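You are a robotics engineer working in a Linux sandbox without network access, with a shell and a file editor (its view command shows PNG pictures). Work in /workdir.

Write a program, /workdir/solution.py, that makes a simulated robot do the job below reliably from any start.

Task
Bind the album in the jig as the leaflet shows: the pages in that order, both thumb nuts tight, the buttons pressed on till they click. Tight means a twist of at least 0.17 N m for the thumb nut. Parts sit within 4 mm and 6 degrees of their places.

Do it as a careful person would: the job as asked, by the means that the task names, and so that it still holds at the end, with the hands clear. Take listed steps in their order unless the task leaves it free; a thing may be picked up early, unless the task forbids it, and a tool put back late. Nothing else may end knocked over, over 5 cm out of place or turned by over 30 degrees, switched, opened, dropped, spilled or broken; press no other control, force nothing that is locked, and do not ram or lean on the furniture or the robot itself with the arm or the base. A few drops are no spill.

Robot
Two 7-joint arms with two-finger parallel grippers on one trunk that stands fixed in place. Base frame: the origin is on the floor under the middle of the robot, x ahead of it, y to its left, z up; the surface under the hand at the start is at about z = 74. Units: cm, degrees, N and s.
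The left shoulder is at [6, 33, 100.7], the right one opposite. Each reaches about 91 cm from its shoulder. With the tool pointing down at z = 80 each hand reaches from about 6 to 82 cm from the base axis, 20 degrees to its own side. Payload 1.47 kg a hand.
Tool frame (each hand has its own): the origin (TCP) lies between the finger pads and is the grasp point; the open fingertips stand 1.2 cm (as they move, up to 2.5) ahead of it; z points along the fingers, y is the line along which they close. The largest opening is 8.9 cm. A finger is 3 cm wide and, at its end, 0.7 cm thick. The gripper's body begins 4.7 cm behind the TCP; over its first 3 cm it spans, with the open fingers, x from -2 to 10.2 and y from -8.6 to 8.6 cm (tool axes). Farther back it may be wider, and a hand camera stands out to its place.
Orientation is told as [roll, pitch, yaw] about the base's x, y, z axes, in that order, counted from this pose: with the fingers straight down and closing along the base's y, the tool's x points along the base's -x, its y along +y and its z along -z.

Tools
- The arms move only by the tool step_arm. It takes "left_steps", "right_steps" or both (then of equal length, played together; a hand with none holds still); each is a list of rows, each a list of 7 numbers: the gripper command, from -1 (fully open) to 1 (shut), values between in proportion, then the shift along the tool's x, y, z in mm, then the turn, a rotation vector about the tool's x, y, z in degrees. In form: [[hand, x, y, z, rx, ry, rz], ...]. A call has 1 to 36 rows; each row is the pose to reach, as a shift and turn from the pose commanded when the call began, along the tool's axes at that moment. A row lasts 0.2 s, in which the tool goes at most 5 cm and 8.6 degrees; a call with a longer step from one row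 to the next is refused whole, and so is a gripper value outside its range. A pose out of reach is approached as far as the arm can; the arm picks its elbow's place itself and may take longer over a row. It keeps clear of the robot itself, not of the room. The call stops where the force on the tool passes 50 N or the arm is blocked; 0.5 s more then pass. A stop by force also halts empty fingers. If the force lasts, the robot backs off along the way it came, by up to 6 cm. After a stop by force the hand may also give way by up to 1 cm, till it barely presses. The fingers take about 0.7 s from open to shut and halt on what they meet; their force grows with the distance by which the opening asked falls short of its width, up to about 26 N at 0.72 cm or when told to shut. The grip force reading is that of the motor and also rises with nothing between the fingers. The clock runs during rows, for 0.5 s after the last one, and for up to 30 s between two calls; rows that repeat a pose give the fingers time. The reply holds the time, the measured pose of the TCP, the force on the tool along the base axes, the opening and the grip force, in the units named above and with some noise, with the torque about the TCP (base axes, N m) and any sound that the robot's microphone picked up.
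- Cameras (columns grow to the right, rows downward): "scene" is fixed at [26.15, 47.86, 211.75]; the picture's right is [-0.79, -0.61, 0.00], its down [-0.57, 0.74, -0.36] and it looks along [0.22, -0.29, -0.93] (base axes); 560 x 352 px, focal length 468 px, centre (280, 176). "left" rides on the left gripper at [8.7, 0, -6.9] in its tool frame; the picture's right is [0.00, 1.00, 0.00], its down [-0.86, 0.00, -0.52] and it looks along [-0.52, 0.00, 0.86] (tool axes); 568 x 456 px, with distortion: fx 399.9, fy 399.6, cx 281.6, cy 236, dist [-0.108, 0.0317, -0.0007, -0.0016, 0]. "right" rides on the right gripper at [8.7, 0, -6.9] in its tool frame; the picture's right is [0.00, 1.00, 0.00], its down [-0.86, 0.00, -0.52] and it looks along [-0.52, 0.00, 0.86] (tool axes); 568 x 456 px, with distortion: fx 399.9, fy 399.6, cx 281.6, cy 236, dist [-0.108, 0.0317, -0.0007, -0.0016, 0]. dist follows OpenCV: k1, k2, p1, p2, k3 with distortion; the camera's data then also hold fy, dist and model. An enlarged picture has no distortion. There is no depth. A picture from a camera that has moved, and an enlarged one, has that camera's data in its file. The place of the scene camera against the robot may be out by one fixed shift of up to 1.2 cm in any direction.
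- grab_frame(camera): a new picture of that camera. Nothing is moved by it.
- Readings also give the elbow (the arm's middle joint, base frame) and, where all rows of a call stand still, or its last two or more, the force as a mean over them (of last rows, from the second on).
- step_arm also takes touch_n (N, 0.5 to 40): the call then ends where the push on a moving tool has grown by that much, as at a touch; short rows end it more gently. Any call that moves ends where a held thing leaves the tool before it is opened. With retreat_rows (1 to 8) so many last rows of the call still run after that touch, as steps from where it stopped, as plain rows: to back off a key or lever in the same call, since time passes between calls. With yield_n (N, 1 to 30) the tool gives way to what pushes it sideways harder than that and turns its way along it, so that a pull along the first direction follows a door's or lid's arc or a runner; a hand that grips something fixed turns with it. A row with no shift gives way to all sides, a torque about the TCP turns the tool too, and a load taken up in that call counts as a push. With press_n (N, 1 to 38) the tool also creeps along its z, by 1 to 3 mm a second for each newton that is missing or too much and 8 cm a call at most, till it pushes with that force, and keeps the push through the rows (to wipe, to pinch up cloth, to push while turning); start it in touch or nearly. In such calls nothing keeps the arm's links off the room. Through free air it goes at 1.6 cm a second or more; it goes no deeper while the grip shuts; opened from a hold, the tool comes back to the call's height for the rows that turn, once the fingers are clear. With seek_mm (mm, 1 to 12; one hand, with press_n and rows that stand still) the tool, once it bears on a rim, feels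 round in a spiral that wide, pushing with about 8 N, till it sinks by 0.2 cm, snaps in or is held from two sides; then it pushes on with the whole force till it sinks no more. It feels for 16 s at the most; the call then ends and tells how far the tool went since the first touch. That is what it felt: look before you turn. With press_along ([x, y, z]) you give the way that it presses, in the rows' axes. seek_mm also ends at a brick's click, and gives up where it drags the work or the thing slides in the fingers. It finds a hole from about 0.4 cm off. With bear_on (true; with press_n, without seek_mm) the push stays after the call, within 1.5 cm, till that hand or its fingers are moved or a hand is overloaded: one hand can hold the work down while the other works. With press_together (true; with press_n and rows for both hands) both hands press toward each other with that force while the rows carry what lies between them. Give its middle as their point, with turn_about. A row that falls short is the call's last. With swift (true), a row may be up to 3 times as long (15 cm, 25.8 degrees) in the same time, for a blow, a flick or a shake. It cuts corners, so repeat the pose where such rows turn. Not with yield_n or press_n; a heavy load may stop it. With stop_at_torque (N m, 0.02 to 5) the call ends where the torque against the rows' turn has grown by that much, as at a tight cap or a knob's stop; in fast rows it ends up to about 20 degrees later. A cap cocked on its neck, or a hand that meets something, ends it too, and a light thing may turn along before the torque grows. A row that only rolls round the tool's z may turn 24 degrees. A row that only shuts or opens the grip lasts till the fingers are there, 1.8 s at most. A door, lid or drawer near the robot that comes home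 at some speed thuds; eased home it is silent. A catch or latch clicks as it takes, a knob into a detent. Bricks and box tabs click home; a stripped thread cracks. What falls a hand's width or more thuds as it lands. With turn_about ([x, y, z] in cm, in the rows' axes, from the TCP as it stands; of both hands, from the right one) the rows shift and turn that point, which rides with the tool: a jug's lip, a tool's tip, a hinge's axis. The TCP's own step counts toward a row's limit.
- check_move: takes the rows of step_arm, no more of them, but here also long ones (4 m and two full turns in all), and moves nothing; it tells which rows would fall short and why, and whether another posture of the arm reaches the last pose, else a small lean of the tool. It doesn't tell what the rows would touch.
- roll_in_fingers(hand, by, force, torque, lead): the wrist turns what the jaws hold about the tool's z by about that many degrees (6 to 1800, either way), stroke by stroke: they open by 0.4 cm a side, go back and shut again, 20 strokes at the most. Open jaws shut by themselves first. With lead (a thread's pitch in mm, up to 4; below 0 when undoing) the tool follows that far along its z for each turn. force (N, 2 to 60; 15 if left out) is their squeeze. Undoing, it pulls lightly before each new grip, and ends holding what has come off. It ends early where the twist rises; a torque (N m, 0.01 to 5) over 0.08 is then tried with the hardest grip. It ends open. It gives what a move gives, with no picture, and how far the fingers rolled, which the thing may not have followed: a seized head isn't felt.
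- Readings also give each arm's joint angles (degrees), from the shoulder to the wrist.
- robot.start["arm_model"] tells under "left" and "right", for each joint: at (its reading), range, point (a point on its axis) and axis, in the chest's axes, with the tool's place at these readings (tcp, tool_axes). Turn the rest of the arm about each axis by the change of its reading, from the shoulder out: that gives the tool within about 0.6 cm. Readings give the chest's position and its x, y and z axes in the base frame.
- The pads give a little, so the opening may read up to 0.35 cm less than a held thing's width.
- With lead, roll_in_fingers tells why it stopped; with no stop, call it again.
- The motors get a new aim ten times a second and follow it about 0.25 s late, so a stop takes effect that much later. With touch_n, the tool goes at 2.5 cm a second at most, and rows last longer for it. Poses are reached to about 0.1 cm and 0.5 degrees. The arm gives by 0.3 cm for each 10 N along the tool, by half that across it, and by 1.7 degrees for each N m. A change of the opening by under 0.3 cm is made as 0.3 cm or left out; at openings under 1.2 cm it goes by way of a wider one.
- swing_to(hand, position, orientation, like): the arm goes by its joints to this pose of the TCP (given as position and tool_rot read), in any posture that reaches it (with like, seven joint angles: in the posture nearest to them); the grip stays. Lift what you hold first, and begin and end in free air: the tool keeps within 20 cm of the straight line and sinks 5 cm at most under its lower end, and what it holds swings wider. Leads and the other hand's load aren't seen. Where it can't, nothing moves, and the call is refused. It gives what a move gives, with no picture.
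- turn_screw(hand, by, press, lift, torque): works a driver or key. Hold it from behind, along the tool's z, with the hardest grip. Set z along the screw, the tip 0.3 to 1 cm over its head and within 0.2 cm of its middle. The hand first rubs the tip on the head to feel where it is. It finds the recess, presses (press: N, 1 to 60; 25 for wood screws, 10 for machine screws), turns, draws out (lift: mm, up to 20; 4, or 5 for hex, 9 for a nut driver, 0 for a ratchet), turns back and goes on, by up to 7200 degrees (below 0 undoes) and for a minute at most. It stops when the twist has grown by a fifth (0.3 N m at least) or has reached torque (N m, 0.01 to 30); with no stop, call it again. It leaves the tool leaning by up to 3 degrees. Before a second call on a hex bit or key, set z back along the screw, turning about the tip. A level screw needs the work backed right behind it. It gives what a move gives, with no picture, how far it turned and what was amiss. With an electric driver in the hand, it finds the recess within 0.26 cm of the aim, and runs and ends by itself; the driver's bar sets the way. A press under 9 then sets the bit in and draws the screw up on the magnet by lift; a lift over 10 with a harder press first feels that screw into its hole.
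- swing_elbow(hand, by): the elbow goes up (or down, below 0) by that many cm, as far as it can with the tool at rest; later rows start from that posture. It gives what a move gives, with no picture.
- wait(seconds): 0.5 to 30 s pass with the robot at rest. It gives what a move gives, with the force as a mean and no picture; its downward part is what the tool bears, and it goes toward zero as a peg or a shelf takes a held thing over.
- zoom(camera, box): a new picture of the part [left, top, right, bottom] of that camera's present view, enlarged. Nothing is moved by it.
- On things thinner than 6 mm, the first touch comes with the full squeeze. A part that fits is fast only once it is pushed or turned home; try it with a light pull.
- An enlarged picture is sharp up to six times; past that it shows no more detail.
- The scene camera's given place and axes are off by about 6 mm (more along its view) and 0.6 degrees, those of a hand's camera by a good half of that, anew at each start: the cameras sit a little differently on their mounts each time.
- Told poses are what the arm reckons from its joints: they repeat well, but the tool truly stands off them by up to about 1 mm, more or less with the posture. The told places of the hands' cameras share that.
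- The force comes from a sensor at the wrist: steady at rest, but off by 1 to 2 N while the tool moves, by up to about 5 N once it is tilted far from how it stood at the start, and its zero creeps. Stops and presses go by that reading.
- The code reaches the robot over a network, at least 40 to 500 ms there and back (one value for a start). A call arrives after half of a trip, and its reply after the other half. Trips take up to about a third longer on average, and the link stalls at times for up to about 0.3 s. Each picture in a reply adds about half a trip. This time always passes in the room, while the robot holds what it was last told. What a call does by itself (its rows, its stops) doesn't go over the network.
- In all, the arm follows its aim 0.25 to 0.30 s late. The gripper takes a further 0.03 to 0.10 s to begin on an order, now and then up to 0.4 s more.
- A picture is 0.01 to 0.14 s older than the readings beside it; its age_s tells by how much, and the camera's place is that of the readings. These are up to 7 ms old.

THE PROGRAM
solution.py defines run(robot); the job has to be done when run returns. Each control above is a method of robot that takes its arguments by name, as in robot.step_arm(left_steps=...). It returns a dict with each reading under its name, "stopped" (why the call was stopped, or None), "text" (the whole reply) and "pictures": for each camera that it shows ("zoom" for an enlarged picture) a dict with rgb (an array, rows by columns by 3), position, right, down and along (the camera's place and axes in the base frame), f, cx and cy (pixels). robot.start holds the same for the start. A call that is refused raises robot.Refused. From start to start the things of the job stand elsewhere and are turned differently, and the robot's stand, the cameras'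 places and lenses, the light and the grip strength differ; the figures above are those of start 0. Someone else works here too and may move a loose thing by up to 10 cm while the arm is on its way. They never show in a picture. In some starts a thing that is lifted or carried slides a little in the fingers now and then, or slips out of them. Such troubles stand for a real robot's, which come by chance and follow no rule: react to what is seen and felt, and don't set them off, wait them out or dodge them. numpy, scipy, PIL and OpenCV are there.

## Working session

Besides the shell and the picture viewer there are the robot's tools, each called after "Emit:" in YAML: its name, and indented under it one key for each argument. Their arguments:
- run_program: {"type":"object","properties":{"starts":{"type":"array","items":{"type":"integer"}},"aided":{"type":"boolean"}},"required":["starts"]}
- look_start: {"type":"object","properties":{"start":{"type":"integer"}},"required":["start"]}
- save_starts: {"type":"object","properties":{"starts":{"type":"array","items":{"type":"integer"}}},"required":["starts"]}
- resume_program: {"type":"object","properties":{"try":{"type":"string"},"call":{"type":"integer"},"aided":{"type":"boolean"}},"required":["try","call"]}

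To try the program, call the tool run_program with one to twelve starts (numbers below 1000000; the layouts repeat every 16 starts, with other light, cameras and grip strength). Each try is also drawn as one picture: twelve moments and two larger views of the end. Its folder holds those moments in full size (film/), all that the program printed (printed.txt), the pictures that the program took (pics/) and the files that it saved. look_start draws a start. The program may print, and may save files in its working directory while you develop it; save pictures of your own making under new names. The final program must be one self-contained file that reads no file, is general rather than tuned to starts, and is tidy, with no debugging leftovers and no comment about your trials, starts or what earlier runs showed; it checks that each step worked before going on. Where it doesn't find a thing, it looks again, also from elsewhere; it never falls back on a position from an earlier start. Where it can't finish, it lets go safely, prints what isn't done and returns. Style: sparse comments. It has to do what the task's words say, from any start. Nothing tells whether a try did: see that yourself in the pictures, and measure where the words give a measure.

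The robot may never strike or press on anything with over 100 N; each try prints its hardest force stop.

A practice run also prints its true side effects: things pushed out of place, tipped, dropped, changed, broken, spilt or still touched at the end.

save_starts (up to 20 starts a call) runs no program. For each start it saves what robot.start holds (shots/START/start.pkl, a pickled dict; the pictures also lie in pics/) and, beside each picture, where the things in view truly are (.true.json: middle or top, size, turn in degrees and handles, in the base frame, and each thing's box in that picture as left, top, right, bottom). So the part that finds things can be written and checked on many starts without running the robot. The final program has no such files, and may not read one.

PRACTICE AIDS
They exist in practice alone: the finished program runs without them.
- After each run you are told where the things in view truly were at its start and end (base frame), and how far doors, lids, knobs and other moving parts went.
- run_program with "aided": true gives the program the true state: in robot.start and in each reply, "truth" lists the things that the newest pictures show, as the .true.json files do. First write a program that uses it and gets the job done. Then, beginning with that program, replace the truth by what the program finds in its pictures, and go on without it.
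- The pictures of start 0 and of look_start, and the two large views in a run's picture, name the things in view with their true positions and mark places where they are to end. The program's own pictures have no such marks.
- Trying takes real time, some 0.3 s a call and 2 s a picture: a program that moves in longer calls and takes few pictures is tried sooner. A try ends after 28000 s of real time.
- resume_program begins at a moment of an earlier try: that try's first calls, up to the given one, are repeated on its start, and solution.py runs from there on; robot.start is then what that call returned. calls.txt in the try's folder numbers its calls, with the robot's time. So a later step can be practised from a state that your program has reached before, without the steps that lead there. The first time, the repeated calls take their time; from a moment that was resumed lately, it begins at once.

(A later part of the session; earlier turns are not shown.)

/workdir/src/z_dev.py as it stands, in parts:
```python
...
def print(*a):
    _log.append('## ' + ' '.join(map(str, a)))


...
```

Emit:
run_program:
  starts: [183,187,193,194,195,196,197,198,199,200,201,202]

```text
start 183: the program ran to its end; ended at 1056 s after 399 calls; force stops 0; side effects: none; picture: runs/044_start183/film.png
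truly, at the start (base frame, cm): binding jig middle [59.0, 8.5, 74.7], turned -90.0 degrees; brown back cover middle [60.6, 42.1, 77.8], turned -90.0 degrees; spacer strip middle [49.1, 27.6, 75.5], turned 0.0 degrees; yellow album page middle [50.4, -22.8, 75.1], turned -90.0 degrees; spacer strip middle [54.9, 27.7, 75.5], turned 0.0 degrees; teal album page middle [50.0, 42.0, 75.1], turned -90.0 degrees; spacer strip middle [60.7, 27.7, 75.5], turned 0.0 degrees; red album page middle [71.2, 42.2, 75.1], turned -90.0 degrees; spacer strip middle [66.5, 27.7, 75.5], turned 0.0 degrees; blue album page middle [71.6, -22.8, 75.1], turned -90.0 degrees; spacer strip middle [72.3, 27.8, 75.5], turned 0.0 degrees; purple front cover middle [61.0, -22.8, 75.1], turned -90.0 degrees; thumb nut middle [49.5, -8.5, 75.2], turned 90.0 degrees; thumb nut middle [55.5, -8.5, 75.2], turned 90.0 degrees; pink snap button middle [67.0, -8.5, 75.6], turned 90.0 degrees; green snap button middle [62.0, -8.5, 75.6], turned 90.0 degrees
truly, at the end (base frame, cm): binding jig middle [59.0, 8.5, 74.7], turned -90.0 degrees; brown back cover middle [59.0, 8.5, 78.0], turned 90.0 degrees; yellow album page middle [58.9, 8.6, 76.3], turned 90.0 degrees; teal album page middle [58.9, 8.5, 77.3], turned 90.0 degrees; red album page middle [59.0, 8.6, 78.2], turned 90.0 degrees; blue album page middle [59.0, 8.6, 79.2], turned 90.0 degrees; spacer strip middle [59.0, 2.7, 75.5], turned 90.0 degrees; purple front cover middle [58.9, 8.5, 80.2], turned 90.0 degrees; thumb nut middle [56.0, 2.6, 80.7], turned 26.0 degrees; thumb nut middle [62.0, 2.6, 80.7], turned 26.0 degrees; pink snap button middle [55.9, 13.0, 80.5], turned 63.0 degrees; green snap button middle [58.9, 13.0, 80.5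], turned 119.0 degrees; orange snap button middle [61.9, 13.0, 80.5], turned 105.0 degrees; yellow t-shirt middle [57.3, -44.0, 77.2], its own corners (two of the hem, then the upper outer ends) [[49.4, -44.5, 74.1], [56.6, -43.7, 74.1], [62.3, -53.9, 74.1], [51.8, -36.4, 74.1]], the middle of its top edge [65.7, -46.3, 74.5], 21% lying open; spacer tray middle [60.7, 35.9, 74.6], turned -90.0 degrees; album tray middle [61.0, -18.0, 74.6], turned -90.0 degrees

start 187: the program ran to its end; ended at 1073 s after 410 calls; force stops 0; side effects: none; picture: runs/044_start187/film.png
truly, at the start (base frame, cm): binding jig middle [51.9, 7.7, 74.7], turned -18.0 degrees; brown back cover middle [61.0, 42.2, 77.8], turned -90.0 degrees; spacer strip middle [49.4, 27.8, 75.5], turned 0.0 degrees; yellow album page middle [50.4, -22.8, 75.1], turned -90.0 degrees; spacer strip middle [55.2, 27.8, 75.5], turned 0.0 degrees; teal album page middle [50.4, 42.2, 75.1], turned -90.0 degrees; spacer strip middle [61.0, 27.8, 75.5], turned 0.0 degrees; red album page middle [71.6, 42.2, 75.1], turned -90.0 degrees; spacer strip middle [66.8, 27.8, 75.5], turned 0.0 degrees; blue album page middle [71.6, -22.8, 75.1], turned -90.0 degrees; spacer strip middle [72.6, 27.8, 75.5], turned 0.0 degrees; purple front cover middle [61.0, -22.8, 75.1], turned -90.0 degrees; thumb nut middle [58.2, -10.2, 75.2], turned 69.0 degrees; thumb nut middle [55.2, -4.0, 74.9], turned 12.0 degrees; pink snap button middle [67.0, -8.5, 75.6], turned 90.0 degrees; green snap button middle [62.0, -8.5, 75.6], turned 90.0 degrees
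truly, at the end (base frame, cm): binding jig middle [51.9, 7.7, 74.7], turned -18.0 degrees; brown back cover middle [51.9, 7.8, 78.0], turned -18.0 degrees; spacer strip middle [46.3, 9.6, 79.3], turned -18.0 degrees; yellow album page middle [51.9, 7.8, 76.3], turned -17.0 degrees; spacer strip middle [46.2, 9.6, 78.4], turned -18.0 degrees; teal album page middle [51.8, 7.8, 77.3], turned -18.0 degrees; spacer strip middle [46.3, 9.6, 77.4], turned -18.0 degrees; red album page middle [51.9, 7.8, 78.2], turned -18.0 degrees; spacer strip middle [46.2, 9.6, 76.5], turned -18.0 degrees; blue album page middle [51.9, 7.8, 79.2], turned -18.0 degrees; spacer strip middle [46.2, 9.6, 75.5], turned -17.0 degrees; purple front cover middle [51.9, 7.9, 80.2], turned -18.0 degrees; thumb nut middle [45.4, 6.7, 80.7], turned 17.0 degrees; thumb nut middle [47.2, 12.4, 80.7], turned -166.0 degrees; pink snap button middle [57.1, 9.4, 80.5], turned 146.0 degrees; green snap button middle [56.2, 6.5, 80.5], turned 132.0 degrees
The teal page slipped out of the fingers and is taken anew.
The orange button slipped out of the fingers and is taken anew.

start 193: the program ran to its end; ended at 1094 s after 408 calls; force stops 0; side effects: none; picture: runs/044_start193/film.png
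truly, at the start (base frame, cm): binding jig middle [58.6, 0.8, 74.7], turned -5.0 degrees; brown back cover middle [66.0, 37.2, 77.8], turned -90.0 degrees; spacer strip middle [54.4, 22.8, 75.5], turned 0.0 degrees; yellow album page middle [54.3, -28.7, 75.1], turned -87.0 degrees; spacer strip middle [60.2, 22.8, 75.5], turned 0.0 degrees; teal album page middle [55.4, 37.2, 75.1], turned -90.0 degrees; spacer strip middle [66.0, 22.8, 75.5], turned 0.0 degrees; red album page middle [76.6, 37.2, 75.1], turned -90.0 degrees; spacer strip middle [71.8, 22.8, 75.5], turned 0.0 degrees; blue album page middle [75.5, -27.7, 75.1], turned -87.0 degrees; spacer strip middle [77.6, 22.8, 75.5], turned 0.0 degrees; purple front cover middle [64.9, -28.2, 75.1], turned -87.0 degrees; thumb nut middle [56.3, -17.5, 75.2], turned -176.0 degrees; thumb nut middle [61.3, -16.8, 75.2], turned 47.0 degrees; pink snap button middle [70.2, -13.7, 75.6], turned 93.0 degrees; green snap button middle [65.2, -13.9, 75.6], turned 93.0 degrees
truly, at the end (base frame, cm): binding jig middle [58.6, 0.8, 74.7], turned -5.0 degrees; brown back cover middle [58.5, 0.8, 78.0], turned -5.0 degrees; spacer strip middle [52.7, 1.3, 79.3], turned -5.0 degrees; yellow album page middle [58.6, 0.8, 76.3], turned -5.0 degrees; spacer strip middle [52.7, 1.3, 78.4], turned -5.0 degrees; teal album page middle [58.5, 0.8, 77.3], turned -5.0 degrees; spacer strip middle [52.6, 1.3, 75.5], turned -5.0 degrees; red album page middle [58.5, 0.7, 78.2], turned -5.0 degrees; spacer strip middle [52.7, 1.3, 76.5], turned -5.0 degrees; blue album page middle [58.6, 0.8, 79.2], turned -5.0 degrees; spacer strip middle [52.7, 1.3, 77.4], turned -5.0 degrees; purple front cover middle [58.6, 0.8, 80.2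], turned -5.0 degrees; thumb nut middle [52.9, 4.3, 80.7], turned 138.0 degrees; thumb nut middle [52.4, -1.7, 80.7], turned 3.0 degrees; pink snap button middle [63.3, 3.4, 80.5], turned 118.0 degrees; green snap button middle [63.0, 0.4, 80.5], turned 162.0 degrees

start 194: the program ran to its end; ended at 1145 s after 469 calls; force stops 0; side effects: none; picture: runs/044_start194/film.png
truly, at the start (base frame, cm): binding jig middle [57.2, -0.8, 74.7], turned -87.0 degrees; brown back cover middle [66.0, 32.2, 77.8], turned -90.0 degrees; spacer strip middle [54.4, 17.8, 75.5], turned 0.0 degrees; yellow album page middle [54.4, -34.1, 75.1], turned -92.0 degrees; spacer strip middle [60.2, 17.8, 75.5], turned 0.0 degrees; teal album page middle [55.4, 32.2, 75.1], turned -90.0 degrees; spacer strip middle [66.0, 17.8, 75.5], turned 0.0 degrees; red album page middle [76.6, 32.2, 75.1], turned -90.0 degrees; spacer strip middle [71.8, 17.8, 75.5], turned 0.0 degrees; blue album page middle [75.6, -34.8, 75.1], turned -92.0 degrees; spacer strip middle [77.6, 17.8, 75.5], turned 0.0 degrees; purple front cover middle [65.0, -34.4, 75.1], turned -92.0 degrees; thumb nut middle [54.2, -14.2, 74.6], turned -144.0 degrees; thumb nut middle [71.6, -13.8, 74.6], turned 178.0 degrees; pink snap button middle [71.5, -20.3, 75.6], turned 88.0 degrees; green snap button middle [66.5, -20.2, 75.6], turned 88.0 degrees
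truly, at the end (base frame, cm): binding jig middle [57.2, -0.8, 74.7], turned -87.0 degrees; brown back cover middle [57.3, -0.7, 78.0], turned -87.0 degrees; spacer strip middle [57.0, 5.2, 79.3], turned 93.0 degrees; yellow album page middle [57.4, -0.7, 76.4], turned -87.0 degrees; spacer strip middle [57.0, 5.1, 78.4], turned 93.0 degrees; teal album page middle [57.3, -0.7, 77.3], turned -86.0 degrees; spacer strip middle [56.9, 5.2, 77.4], turned 94.0 degrees; red album page middle [57.4, -0.7, 78.2], turned -86.0 degrees; spacer strip middle [57.0, 5.2, 76.5], turned 94.0 degrees; blue album page middle [57.3, -0.7, 79.2], turned -87.0 degrees; purple front cover middle [57.4, -0.7, 80.2], turned -87.0 degrees; thumb nut middle [60.0, 5.3, 80.7], turned 119.0 degrees; yellow t-shirt middle [62.3, -54.0, 77.2], its own corners (two of the hem, then the upper outer ends) [[54.4, -54.5, 74.1], [61.6, -53.7, 74.1], [67.3, -63.9, 74.1], [56.8, -46.4, 74.1]], the middle of its top edge [70.7, -56.3, 74.5], 21% lying open; album tray middle [65.1, -29.6, 74.6], turned -92.0 degrees; orange napkin middle [64.4, 55.0, 76.6], its own corners [[62.0, 61.9, 75.8], [49.6, 50.6, 74.0], [74.3, 50.0, 79.3], [73.3, 57.8, 74.0]], 29% lying open; spacer tray middle [66.0, 26.0, 74.6], turned -90.0 degrees

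start 195: the program ran to its end; ended at 1279 s after 475 calls; force stops 0; side effects: none; picture: runs/044_start195/film.png
truly, at the start (base frame, cm): binding jig middle [65.1, 8.3, 74.7], turned 84.0 degrees; brown back cover middle [61.0, 42.2, 77.8], turned -90.0 degrees; spacer strip middle [49.4, 27.8, 75.5], turned 0.0 degrees; yellow album page middle [50.4, -22.8, 75.1], turned -90.0 degrees; spacer strip middle [55.2, 27.8, 75.5], turned 0.0 degrees; teal album page middle [50.4, 42.2, 75.1], turned -90.0 degrees; spacer strip middle [61.0, 27.8, 75.5], turned 0.0 degrees; red album page middle [71.6, 42.2, 75.1], turned -90.0 degrees; spacer strip middle [66.8, 27.8, 75.5], turned 0.0 degrees; blue album page middle [71.6, -22.8, 75.1], turned -90.0 degrees; spacer strip middle [72.6, 27.8, 75.5], turned 0.0 degrees; purple front cover middle [61.0, -22.8, 75.1], turned -90.0 degrees; thumb nut middle [52.2, -6.1, 75.2], turned -139.0 degrees; thumb nut middle [57.3, -8.9, 75.2], turned 28.0 degrees; pink snap button middle [67.0, -8.5, 75.6], turned 90.0 degrees; green snap button middle [62.0, -8.5, 75.6], turned 90.0 degrees
truly, at the end (base frame, cm): binding jig middle [65.1, 8.3, 74.7], turned 84.0 degrees; brown back cover middle [65.1, 8.3, 78.0], turned 84.0 degrees; yellow album page middle [65.1, 8.3, 76.3], turned 84.0 degrees; teal album page middle [65.1, 8.3, 77.3], turned 84.0 degrees; red album page middle [65.1, 8.3, 78.2], turned 84.0 degrees; blue album page middle [65.1, 8.3, 79.2], turned 84.0 degrees; purple front cover middle [65.0, 8.2, 80.2], turned 84.0 degrees; thumb nut middle [61.5, 2.8, 80.7], turned 168.0 degrees; thumb nut middle [67.5, 2.1, 80.7], turned -23.0 degrees; pink snap button middle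 [62.5, 13.0, 80.5], turned 98.0 degrees; green snap button middle [65.5, 12.7, 80.5], turned 113.0 degrees; orange snap button middle [68.5, 12.4, 80.5], turned 98.0 degrees; yellow t-shirt middle [57.3, -44.0, 77.2], its own corners (two of the hem, then the upper outer ends) [[49.4, -44.5, 74.1], [56.6, -43.7, 74.1], [62.3, -53.9, 74.1], [51.8, -36.4, 74.1]], the middle of its top edge [65.7, -46.3, 74.5], 21% lying open; spacer tray middle [61.0, 36.0, 74.6], turned -90.0 degrees; album tray middle [61.0, -18.0, 74.6], turned -90.0 degrees; orange napkin middle [59.4, 65.0, 76.6], its own corners [[57.0, 71.9, 75.8], [44.6, 60.6, 74.0], [69.3, 60.0, 79.3], [68.2, 67.8, 74.0]], 29% lying open

start 196: the program ran to its end; ended at 1069 s after 434 calls; force stops 0; side effects: none; picture: runs/044_start196/film.png
truly, at the start (base frame, cm): binding jig middle [59.0, 8.5, 74.7], turned -90.0 degrees; brown back cover middle [61.0, 42.2, 77.8], turned -90.0 degrees; spacer strip middle [49.4, 27.8, 75.5], turned 0.0 degrees; yellow album page middle [50.4, -22.8, 75.1], turned -90.0 degrees; spacer strip middle [55.2, 27.8, 75.5], turned 0.0 degrees; teal album page middle [50.4, 42.2, 75.1], turned -90.0 degrees; spacer strip middle [61.0, 27.8, 75.5], turned 0.0 degrees; red album page middle [71.6, 42.2, 75.1], turned -90.0 degrees; spacer strip middle [66.8, 27.8, 75.5], turned 0.0 degrees; blue album page middle [71.6, -22.8, 75.1], turned -90.0 degrees; spacer strip middle [72.6, 27.8, 75.5], turned 0.0 degrees; purple front cover middle [61.0, -22.8, 75.1], turned -90.0 degrees; thumb nut middle [52.1, -9.4, 75.2], turned 135.0 degrees; thumb nut middle [57.6, -4.0, 74.9], turned -180.0 degrees; pink snap button middle [67.0, -8.5,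 75.6], turned 90.0 degrees; green snap button middle [62.0, -8.5, 75.6], turned 90.0 degrees
truly, at the end (base frame, cm): binding jig middle [59.0, 8.5, 74.7], turned -90.0 degrees; yellow album page middle [58.8, 8.5, 76.4], turned 90.0 degrees; teal album page middle [58.9, 8.4, 77.3], turned 90.0 degrees; red album page middle [58.9, 8.4, 78.2], turned 90.0 degrees; blue album page middle [58.9, 8.4, 79.2], turned 90.0 degrees; purple front cover middle [58.9, 8.4, 80.2], turned 90.0 degrees; thumb nut middle [61.9, 2.6, 80.7], turned 96.0 degrees; thumb nut middle [55.9, 2.5, 80.7], turned 19.0 degrees; pink snap button middle [55.9, 12.9, 80.5], turned 72.0 degrees; green snap button middle [58.9, 12.9, 80.5], turned 117.0 degrees; orange snap button middle [61.9, 12.9, 80.5], turned 104.0 degrees; yellow t-shirt middle [57.3, -44.0, 77.2], its own corners (two of the hem, then the upper outer ends) [[49.4, -44.5, 74.1], [56.6, -43.7, 74.1], [62.3, -53.9, 74.1], [51.8, -36.4, 74.1]], the middle of its top edge [65.7, -46.3, 74.5], 21% lying open; spacer tray middle [61.0, 36.0, 74.6], turned -90.0 degrees; album tray middle [61.1, -18.0, 74.6], turned -90.0 degrees; orange napkin middle [59.4, 65.0, 76.6], its own corners [[57.0, 71.9, 75.8], [44.6, 60.6, 74.0], [69.3, 60.0, 79.3], [68.2, 67.8, 74.0]], 29% lying open

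start 197: the program ran to its end; ended at 1158 s after 393 calls; force stops 0; side effects: none; picture: runs/044_start197/film.png
truly, at the start (base frame, cm): binding jig middle [59.0, 3.5, 74.7], turned -90.0 degrees; brown back cover middle [61.0, 37.2, 77.8], turned -90.0 degrees; spacer strip middle [49.4, 22.8, 75.5], turned 0.0 degrees; yellow album page middle [48.2, -28.1, 75.1], turned -93.0 degrees; spacer strip middle [55.2, 22.8, 75.5], turned 0.0 degrees; teal album page middle [50.4, 37.2, 75.1], turned -90.0 degrees; spacer strip middle [61.0, 22.8, 75.5], turned 0.0 degrees; red album page middle [71.6, 37.2, 75.1], turned -90.0 degrees; spacer strip middle [66.8, 22.8, 75.5], turned 0.0 degrees; blue album page middle [69.4, -29.3, 75.1], turned -93.0 degrees; spacer strip middle [72.6, 22.8, 75.5], turned 0.0 degrees; purple front cover middle [58.8, -28.7, 75.1], turned -93.0 degrees; thumb nut middle [65.1, -10.4, 74.9], turned 148.0 degrees; thumb nut middle [55.9, -9.8, 74.9], turned -81.0 degrees; pink snap button middle [65.6, -14.8, 75.6], turned 87.0 degrees; green snap button middle [60.6, -14.5, 75.6], turned 87.0 degrees
truly, at the end (base frame, cm): binding jig middle [59.0, 3.5, 74.7], turned -90.0 degrees; brown back cover middle [59.1, 3.6, 78.0], turned -90.0 degrees; spacer strip middle [59.2, 9.5, 79.3], turned -90.0 degrees; yellow album page middle [59.0, 3.6, 76.3], turned -90.0 degrees; spacer strip middle [59.1, 9.5, 77.4], turned 90.0 degrees; teal album page middle [59.1, 3.6, 77.3], turned -90.0 degrees; spacer strip middle [59.1, 9.5, 78.4], turned 90.0 degrees; red album page middle [59.1, 3.6, 78.2], turned -90.0 degrees; spacer strip middle [59.1, 9.5, 76.5], turned 90.0 degrees; blue album page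 middle [59.1, 3.6, 79.2], turned -90.0 degrees; spacer strip middle [59.1, 9.5, 75.5], turned 90.0 degrees; purple front cover middle [59.2, 3.6, 80.2], turned -90.0 degrees; thumb nut middle [56.1, 9.5, 80.7], turned 9.0 degrees; thumb nut middle [62.1, 9.5, 80.7], turned 140.0 degrees; pink snap button middle [62.2, -0.9, 80.5], turned 73.0 degrees; green snap button middle [59.2, -0.9, 80.5], turned 72.0 degrees

start 198: the program ran to its end; ended at 1172 s after 445 calls; force stops 0; side effects: none; picture: runs/044_start198/film.png
truly, at the start (base frame, cm): binding jig middle [64.6, 9.0, 74.7], turned 167.0 degrees; brown back cover middle [61.0, 42.2, 77.8], turned -90.0 degrees; spacer strip middle [49.4, 27.8, 75.5], turned 0.0 degrees; yellow album page middle [50.4, -22.8, 75.1], turned -90.0 degrees; spacer strip middle [55.2, 27.8, 75.5], turned 0.0 degrees; teal album page middle [50.4, 42.2, 75.1], turned -90.0 degrees; spacer strip middle [61.0, 27.8, 75.5], turned 0.0 degrees; red album page middle [71.6, 42.2, 75.1], turned -90.0 degrees; spacer strip middle [66.8, 27.8, 75.5], turned 0.0 degrees; blue album page middle [71.6, -22.8, 75.1], turned -90.0 degrees; spacer strip middle [72.6, 27.8, 75.5], turned 0.0 degrees; purple front cover middle [61.0, -22.8, 75.1], turned -90.0 degrees; thumb nut middle [55.1, -12.8, 75.2], turned 167.0 degrees; thumb nut middle [50.1, -4.0, 74.9], turned -155.0 degrees; pink snap button middle [67.0, -8.5, 75.6], turned 90.0 degrees; green snap button middle [62.0, -8.5, 75.6], turned 90.0 degrees
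truly, at the end (base frame, cm): binding jig middle [64.6, 9.0, 74.7], turned 167.0 degrees; brown back cover middle [64.6, 9.1, 78.0], turned -13.0 degrees; yellow album page middle [64.6, 9.1, 76.3], turned -13.0 degrees; red album page middle [64.6, 9.1, 78.2], turned -14.0 degrees; blue album page middle [64.6, 9.1, 79.2], turned -14.0 degrees; purple front cover middle [64.6, 9.0, 80.2], turned -14.0 degrees; thumb nut middle [58.1, 7.5, 80.7], turned 137.0 degrees; thumb nut middle [59.5, 13.3, 80.7], turned -117.0 degrees; pink snap button middle [69.7, 10.9, 80.5], turned 0.0 degrees; green snap button middle [68.9, 7.9, 80.5], turned 15.0 degrees; orange snap button middle [68.2, 5.0, 80.5], turned 1.0 degrees; yellow t-shirt middle [57.3, -44.0, 77.2], its own corners (two of the hem, then the upper outer ends) [[49.4, -44.5, 74.1], [56.6, -43.7, 74.1], [62.3, -53.9, 74.1], [51.8, -36.4, 74.1]], the middle of its top edge [65.7, -46.3, 74.5], 21% lying open; spacer tray middle [61.0, 36.0, 74.6], turned -90.0 degrees; album tray middle [61.0, -18.0, 74.6], turned -90.0 degrees; orange napkin middle [59.4, 65.0, 76.6], its own corners [[57.0, 71.9, 75.8], [44.6, 60.6, 74.0], [69.3, 60.0, 79.3], [68.2, 67.8, 74.0]], 29% lying open

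start 199: the program ran to its end; ended at 1026 s after 394 calls; force stops 0; side effects: none; picture: runs/044_start199/film.png
truly, at the start (base frame, cm): binding jig middle [59.0, 8.5, 74.7], turned -90.0 degrees; brown back cover middle [60.6, 42.1, 77.8], turned -90.0 degrees; spacer strip middle [49.1, 27.6, 75.5], turned 0.0 degrees; yellow album page middle [50.4, -22.8, 75.1], turned -90.0 degrees; spacer strip middle [54.9, 27.7, 75.5], turned 0.0 degrees; teal album page middle [50.0, 42.0, 75.1], turned -90.0 degrees; spacer strip middle [60.7, 27.7, 75.5], turned 0.0 degrees; red album page middle [71.2, 42.2, 75.1], turned -90.0 degrees; spacer strip middle [66.5, 27.7, 75.5], turned 0.0 degrees; blue album page middle [71.6, -22.8, 75.1], turned -90.0 degrees; spacer strip middle [72.3, 27.8, 75.5], turned 0.0 degrees; purple front cover middle [61.0, -22.8, 75.1], turned -90.0 degrees; thumb nut middle [49.5, -8.5, 75.2], turned 90.0 degrees; thumb nut middle [55.5, -8.5, 75.2], turned 90.0 degrees; pink snap button middle [67.0, -8.5, 75.6], turned 90.0 degrees; green snap button middle [62.0, -8.5, 75.6], turned 90.0 degrees
truly, at the end (base frame, cm): binding jig middle [59.0, 8.5, 74.7], turned -90.0 degrees; brown back cover middle [59.0, 8.5, 78.0], turned 90.0 degrees; teal album page middle [59.0, 8.6, 77.3], turned 89.0 degrees; red album page middle [59.0, 8.5, 78.2], turned 89.0 degrees; blue album page middle [59.1, 8.6, 79.2], turned 90.0 degrees; purple front cover middle [59.0, 8.6, 80.2], turned 89.0 degrees; thumb nut middle [56.0, 2.6, 80.7], turned 26.0 degrees; thumb nut middle [62.0, 2.6, 80.7], turned 26.0 degrees; pink snap button middle [56.1, 13.1, 80.5], turned 74.0 degrees; green snap button middle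 [59.1, 13.1, 80.5], turned 119.0 degrees; orange snap button middle [62.1, 13.0, 80.5], turned 103.0 degrees; yellow t-shirt middle [57.3, -44.0, 77.2], its own corners (two of the hem, then the upper outer ends) [[49.4, -44.5, 74.1], [56.6, -43.7, 74.1], [62.3, -53.9, 74.1], [51.8, -36.4, 74.1]], the middle of its top edge [65.7, -46.3, 74.5], 21% lying open; spacer tray middle [60.7, 35.9, 74.6], turned -90.0 degrees; album tray middle [61.0, -18.0, 74.6], turned -90.0 degrees; orange napkin middle [59.4, 65.0, 76.6], its own corners [[57.0, 71.9, 75.8], [44.6, 60.6, 74.0], [69.3, 60.0, 79.3], [68.2, 67.8, 74.0]], 29% lying open

start 200: the program ran to its end; ended at 1030 s after 421 calls; force stops 0; side effects: none; picture: runs/044_start200/film.png
truly, at the start (base frame, cm): binding jig middle [52.3, 7.1, 74.7], turned 150.0 degrees; brown back cover middle [61.0, 42.2, 77.8], turned -90.0 degrees; spacer strip middle [49.4, 27.8, 75.5], turned 0.0 degrees; yellow album page middle [50.4, -22.8, 75.1], turned -90.0 degrees; spacer strip middle [55.2, 27.8, 75.5], turned 0.0 degrees; teal album page middle [50.4, 42.2, 75.1], turned -90.0 degrees; spacer strip middle [61.0, 27.8, 75.5], turned 0.0 degrees; red album page middle [71.6, 42.2, 75.1], turned -90.0 degrees; spacer strip middle [66.8, 27.8, 75.5], turned 0.0 degrees; blue album page middle [71.6, -22.8, 75.1], turned -90.0 degrees; spacer strip middle [72.6, 27.8, 75.5], turned 0.0 degrees; purple front cover middle [61.0, -22.8, 75.1], turned -90.0 degrees; thumb nut middle [49.5, -8.5, 75.2], turned 90.0 degrees; thumb nut middle [53.8, -9.5, 75.2], turned 84.0 degrees; pink snap button middle [67.0, -8.5, 75.6], turned 90.0 degrees; green snap button middle [62.0, -8.5, 75.6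], turned 90.0 degrees
truly, at the end (base frame, cm): binding jig middle [52.3, 7.1, 74.7], turned 150.0 degrees; brown back cover middle [52.2, 7.1, 78.0], turned -30.0 degrees; spacer strip middle [47.2, 10.1, 79.3], turned 150.0 degrees; yellow album page middle [52.3, 7.1, 76.4], turned -30.0 degrees; spacer strip middle [47.2, 10.2, 78.4], turned 150.0 degrees; teal album page middle [52.3, 7.1, 77.3], turned -30.0 degrees; spacer strip middle [47.2, 10.1, 77.4], turned 150.0 degrees; red album page middle [52.3, 7.1, 78.2], turned -30.0 degrees; spacer strip middle [47.1, 10.1, 76.5], turned 150.0 degrees; blue album page middle [52.3, 7.2, 79.2], turned -30.0 degrees; spacer strip middle [47.2, 10.1, 75.5], turned 150.0 degrees; purple front cover middle [52.3, 7.2, 80.2], turned -30.0 degrees; thumb nut middle [48.6, 12.7, 80.7], turned 57.0 degrees; thumb nut middle [45.6, 7.5, 80.7], turned 54.0 degrees; pink snap button middle [57.7, 7.6, 80.5], turned 135.0 degrees; green snap button middle [56.2, 5.0, 80.5], turned 120.0 degrees

start 201: the program ran to its end; ended at 1098 s after 428 calls; force stops 0; side effects: none; picture: runs/044_start201/film.png
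truly, at the start (base frame, cm): binding jig middle [62.9, 6.3, 74.7], turned 6.0 degrees; brown back cover middle [61.0, 42.2, 77.8], turned -90.0 degrees; spacer strip middle [49.4, 27.8, 75.5], turned 0.0 degrees; yellow album page middle [48.2, -23.6, 75.1], turned -94.0 degrees; spacer strip middle [55.2, 27.8, 75.5], turned 0.0 degrees; teal album page middle [50.4, 42.2, 75.1], turned -90.0 degrees; spacer strip middle [61.0, 27.8, 75.5], turned 0.0 degrees; red album page middle [71.6, 42.2, 75.1], turned -90.0 degrees; spacer strip middle [66.8, 27.8, 75.5], turned 0.0 degrees; blue album page middle [69.4, -24.9, 75.1], turned -94.0 degrees; spacer strip middle [72.6, 27.8, 75.5], turned 0.0 degrees; purple front cover middle [58.8, -24.2, 75.1], turned -94.0 degrees; thumb nut middle [48.2, -9.2, 75.2], turned 86.0 degrees; thumb nut middle [52.1, -13.1, 75.2], turned -112.0 degrees; pink snap button middle [65.7, -10.4, 75.6], turned 86.0 degrees; green snap button middle [60.7, -10.0, 75.6], turned 86.0 degrees
truly, at the end (base frame, cm): binding jig middle [62.9, 6.3, 74.7], turned 6.0 degrees; brown back cover middle [62.8, 6.4, 78.0], turned 6.0 degrees; yellow album page middle [62.8, 6.3, 76.3], turned 6.0 degrees; teal album page middle [62.8, 6.4, 77.3], turned 6.0 degrees; red album page middle [62.8, 6.4, 78.2], turned 6.0 degrees; blue album page middle [62.8, 6.3, 79.2], turned 6.0 degrees; purple front cover middle [62.8, 6.4, 80.2], turned 6.0 degrees; thumb nut middle [56.6, 8.8, 80.7], turned 28.0 degrees; thumb nut middle [57.2, 2.8, 80.7], turned 180.0 degrees; pink snap button middle [66.9, 9.9, 80.5], turned 19.0 degrees; green snap button middle [67.3, 6.9, 80.5], turned 47.0 degrees; orange snap button middle [67.6, 3.9, 80.5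], turned 19.0 degrees; yellow t-shirt middle [57.3, -44.0, 77.2], its own corners (two of the hem, then the upper outer ends) [[49.4, -44.5, 74.1], [56.6, -43.7, 74.1], [62.3, -53.9, 74.1], [51.8, -36.4, 74.1]], the middle of its top edge [65.7, -46.3, 74.5], 21% lying open; spacer tray middle [61.0, 36.0, 74.6], turned -90.0 degrees; album tray middle [59.1, -19.5, 74.6], turned -94.0 degrees; orange napkin middle [59.4, 65.0, 76.6], its own corners [[57.0, 71.9, 75.8], [44.6, 60.6, 74.0], [69.3, 60.0, 79.3], [68.2, 67.8, 74.0]], 29% lying open

start 202: the program ran to its end; ended at 1369 s after 459 calls; force stops 0; side effects: none; picture: runs/044_start202/film.png
truly, at the start (base frame, cm): binding jig middle [52.9, 3.3, 74.7], turned 89.0 degrees; brown back cover middle [61.0, 37.2, 77.8], turned -90.0 degrees; spacer strip middle [49.4, 22.8, 75.5], turned 0.0 degrees; yellow album page middle [50.4, -27.8, 75.1], turned -90.0 degrees; spacer strip middle [55.2, 22.8, 75.5], turned 0.0 degrees; teal album page middle [50.4, 37.2, 75.1], turned -90.0 degrees; spacer strip middle [61.0, 22.8, 75.5], turned 0.0 degrees; red album page middle [71.6, 37.2, 75.1], turned -90.0 degrees; spacer strip middle [66.8, 22.8, 75.5], turned 0.0 degrees; blue album page middle [71.6, -27.8, 75.1], turned -90.0 degrees; spacer strip middle [72.6, 22.8, 75.5], turned 0.0 degrees; purple front cover middle [61.0, -27.8, 75.1], turned -90.0 degrees; thumb nut middle [48.2, -17.7, 75.2], turned -11.0 degrees; thumb nut middle [48.0, -9.1, 74.9], turned -111.0 degrees; pink snap button middle [67.0, -13.5, 75.6], turned 90.0 degrees; green snap button middle [62.0, -13.5, 75.6], turned 90.0 degrees
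truly, at the end (base frame, cm): binding jig middle [52.9, 3.3, 74.7], turned 89.0 degrees; brown back cover middle [52.8, 3.4, 78.0], turned 89.0 degrees; spacer strip middle [52.8, -2.6, 79.3], turned -92.0 degrees; yellow album page middle [52.9, 3.3, 76.3], turned 89.0 degrees; spacer strip middle [52.7, -2.5, 78.4], turned 89.0 degrees; teal album page middle [52.9, 3.3, 77.3], turned 89.0 degrees; red album page middle [52.9, 3.3, 78.2], turned 88.0 degrees; blue album page middle [52.9, 3.3, 79.2], turned 88.0 degrees; spacer strip middle [52.7, -2.6, 75.5], turned 89.0 degrees; purple front cover middle [52.9, 3.3, 80.2], turned 88.0 degrees; thumb nut middle [49.7, -2.5, 80.7], turned 59.0 degrees; yellow t-shirt middle [57.3, -49.0, 77.2], its own corners (two of the hem, then the upper outer ends) [[49.4, -49.5, 74.1], [56.6, -48.7, 74.1], [62.3, -58.9, 74.1], [51.8, -41.4, 74.1]], the middle of its top edge [65.7, -51.3, 74.5], 21% lying open; spacer tray middle [61.0, 31.0, 74.6], turned -90.0 degrees; album tray middle [61.0, -23.0, 74.6], turned -90.0 degrees; orange napkin middle [59.4, 60.0, 76.6], its own corners [[57.0, 66.9, 75.8], [44.6, 55.6, 74.0], [69.3, 55.0, 79.3], [68.2, 62.8, 74.0]], 29% lying open
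```

```bash
cd /workdir && cmp solution.py tmp/final_043.py && echo same && timeout 30 python3 -c "
from PIL import Image
import glob
ims=[]
for s in ['194','202']:
    fs=sorted(glob.glob('runs/044_start%s/pics/*.png'%s))
    fs=[f for f in fs if 'scene' not in f][-4:]
    print(fs)
    ims.append([Image.open(f).convert('RGB').resize((454,365)) for f in fs])
M=Image.new('RGB',(454*4,365*2))
for r,row in enumerate(ims):
    for c,im in enumerate(row):
        M.paste(im,(454*c,365*r))
M.save('tmp/last_check.png')
"; tail -n 6 runs/044_start194/printed.txt; tail -n 6 runs/044_start202/printed.txt
```

```text
same
['runs/044_start194/pics/491_right.png', 'runs/044_start194/pics/496_right.png', 'runs/044_start194/pics/507_right.png', 'runs/044_start194/pics/513_right.png']
['runs/044_start202/pics/494_right.png', 'runs/044_start202/pics/497_right.png', 'runs/044_start202/pics/499_right.png', 'runs/044_start202/pics/504_right.png']
```

View /workdir/tmp/last_check.png

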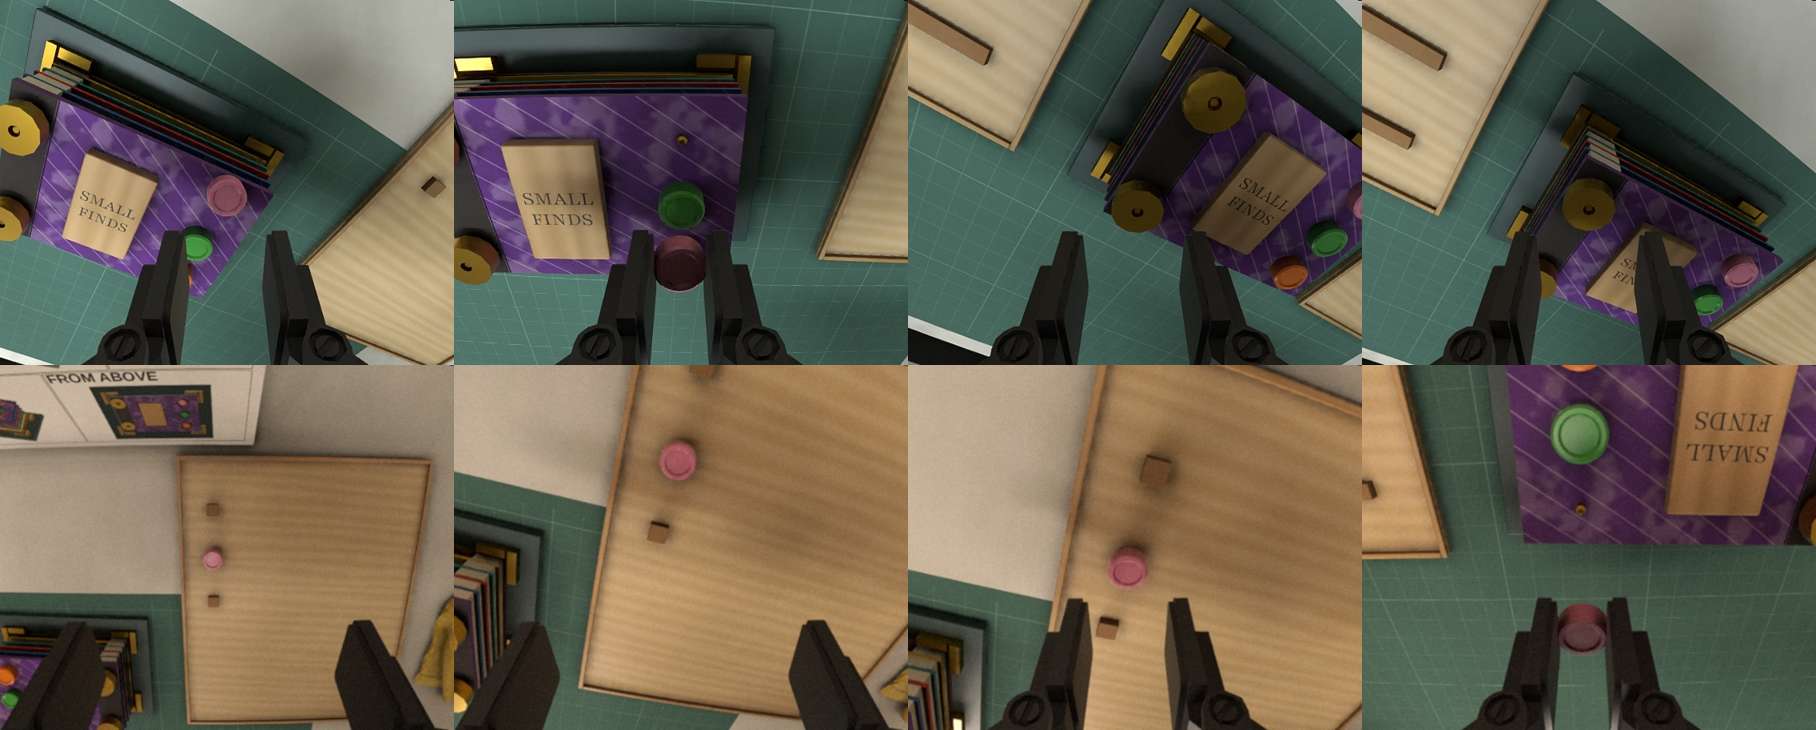

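```bash
cd /workdir; for s in 194 202; do echo == $s; ls runs/044_start$s/; ls runs/044_start$s/pics/*.png | wc -l; ls -v runs/044_start$s/pics/*.png | tail -n 5; wc -l runs/044_start$s/calls.txt; tail -n 32 runs/044_start$s/calls.txt | cut -c1-170; done; grep -n -i "click" solution.py | head
```

```text
== 194
calls.txt
film
film.png
pics
printed.txt
solution.py
98
runs/044_start194/pics/489_right.png
runs/044_start194/pics/491_right.png
runs/044_start194/pics/496_right.png
runs/044_start194/pics/507_right.png
runs/044_start194/pics/513_right.png
469 runs/044_start194/calls.txt
438 1067.2 s step_arm
439 1067.3 s grab_frame
440 1074.9 s step_arm
441 1075.0 s grab_frame
442 1081.6 s step_arm
443 1082.6 s step_arm
444 1083.6 s step_arm
445 1085.5 s step_arm
446 1085.6 s grab_frame
447 1092.2 s step_arm
448 1094.3 s step_arm
449 1096.9 s step_arm
450 1098.8 s step_arm
451 1100.0 s step_arm
452 1101.1 s step_arm
453 1102.0 s swing_elbow
454 1103.2 s swing_to
455 1104.4 s step_arm
456 1104.5 s grab_frame
457 1107.3 s step_arm
458 1119.3 s roll_in_fingers
459 1120.1 s step_arm
460 1121.3 s step_arm
461 1122.9 s step_arm
462 1123.0 s grab_frame
463 1125.8 s step_arm
464 1138.3 s roll_in_fingers
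465 1139.2 s step_arm
466 1140.4 s step_arm
467 1141.3 s swing_elbow
468 1143.6 s swing_to
469 1144.9 s step_arm
== 202
calls.txt
film
film.png
pics
printed.txt
solution.py
110
runs/044_start202/pics/489_left.png
runs/044_start202/pics/494_right.png
runs/044_start202/pics/497_right.png
runs/044_start202/pics/499_right.png
runs/044_start202/pics/504_right.png
459 runs/044_start202/calls.txt
428 1279.9 s grab_frame
429 1287.3 s swing_to
430 1289.6 s step_arm
431 1289.9 s grab_frame
432 1296.3 s swing_to
433 1297.7 s step_arm
434 1300.8 s swing_to
435 1302.3 s step_arm
436 1302.6 s grab_frame
437 1309.8 s swing_to
438 1311.3 s step_arm
439 1313.7 s swing_to
440 1315.2 s step_arm
441 1315.6 s grab_frame
442 1323.7 s step_arm
443 1324.1 s grab_frame
444 1331.7 s step_arm
445 1332.1 s grab_frame
446 1339.7 s step_arm
447 1341.0 s step_arm
448 1342.3 s step_arm
449 1345.6 s step_arm
450 1346.0 s grab_frame
451 1352.5 s step_arm
452 1354.7 s step_arm
453 1357.5 s step_arm
454 1359.8 s step_arm
455 1361.4 s step_arm
456 1362.9 s step_arm
457 1364.1 s swing_elbow
458 1367.0 s swing_to
459 1369.2 s step_arm
615:        self.robot, self.side, self.clicked = robot, side, False
641:        self.clicked |= bool(re.search('snap|click', str(reply.get('heard'))))
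1399:        """Presses the button on at T, or else where it sinks deeper round T. Without a click it is left there."""
1406:                if arm.clicked:
1417:        arm.clicked = False
1419:        if arm.clicked:
1425:        if not arm.clicked:
```

```bash
cd /workdir && timeout 30 python3 -c "
from PIL import Image
import glob
fs=[]
for s in ['194','202']:
    fs+=sorted(glob.glob('runs/044_start%s/film/*.png'%s))[-2:]
print(fs)
ims=[Image.open(f).convert('RGB') for f in fs]
w=900;h=int(w*ims[0].height/ims[0].width)
M=Image.new('RGB',(w*2,h*2))
for i,im in enumerate(ims):
    M.paste(im.resize((w,h)),(w*(i%2),h*(i//2)))
M.save('tmp/last_check2.png')
"
```

```text
['runs/044_start194/film/10_993s.png', 'runs/044_start194/film/11_1145s.png', 'runs/044_start202/film/10_1191s.png', 'runs/044_start202/film/11_1369s.png']
```

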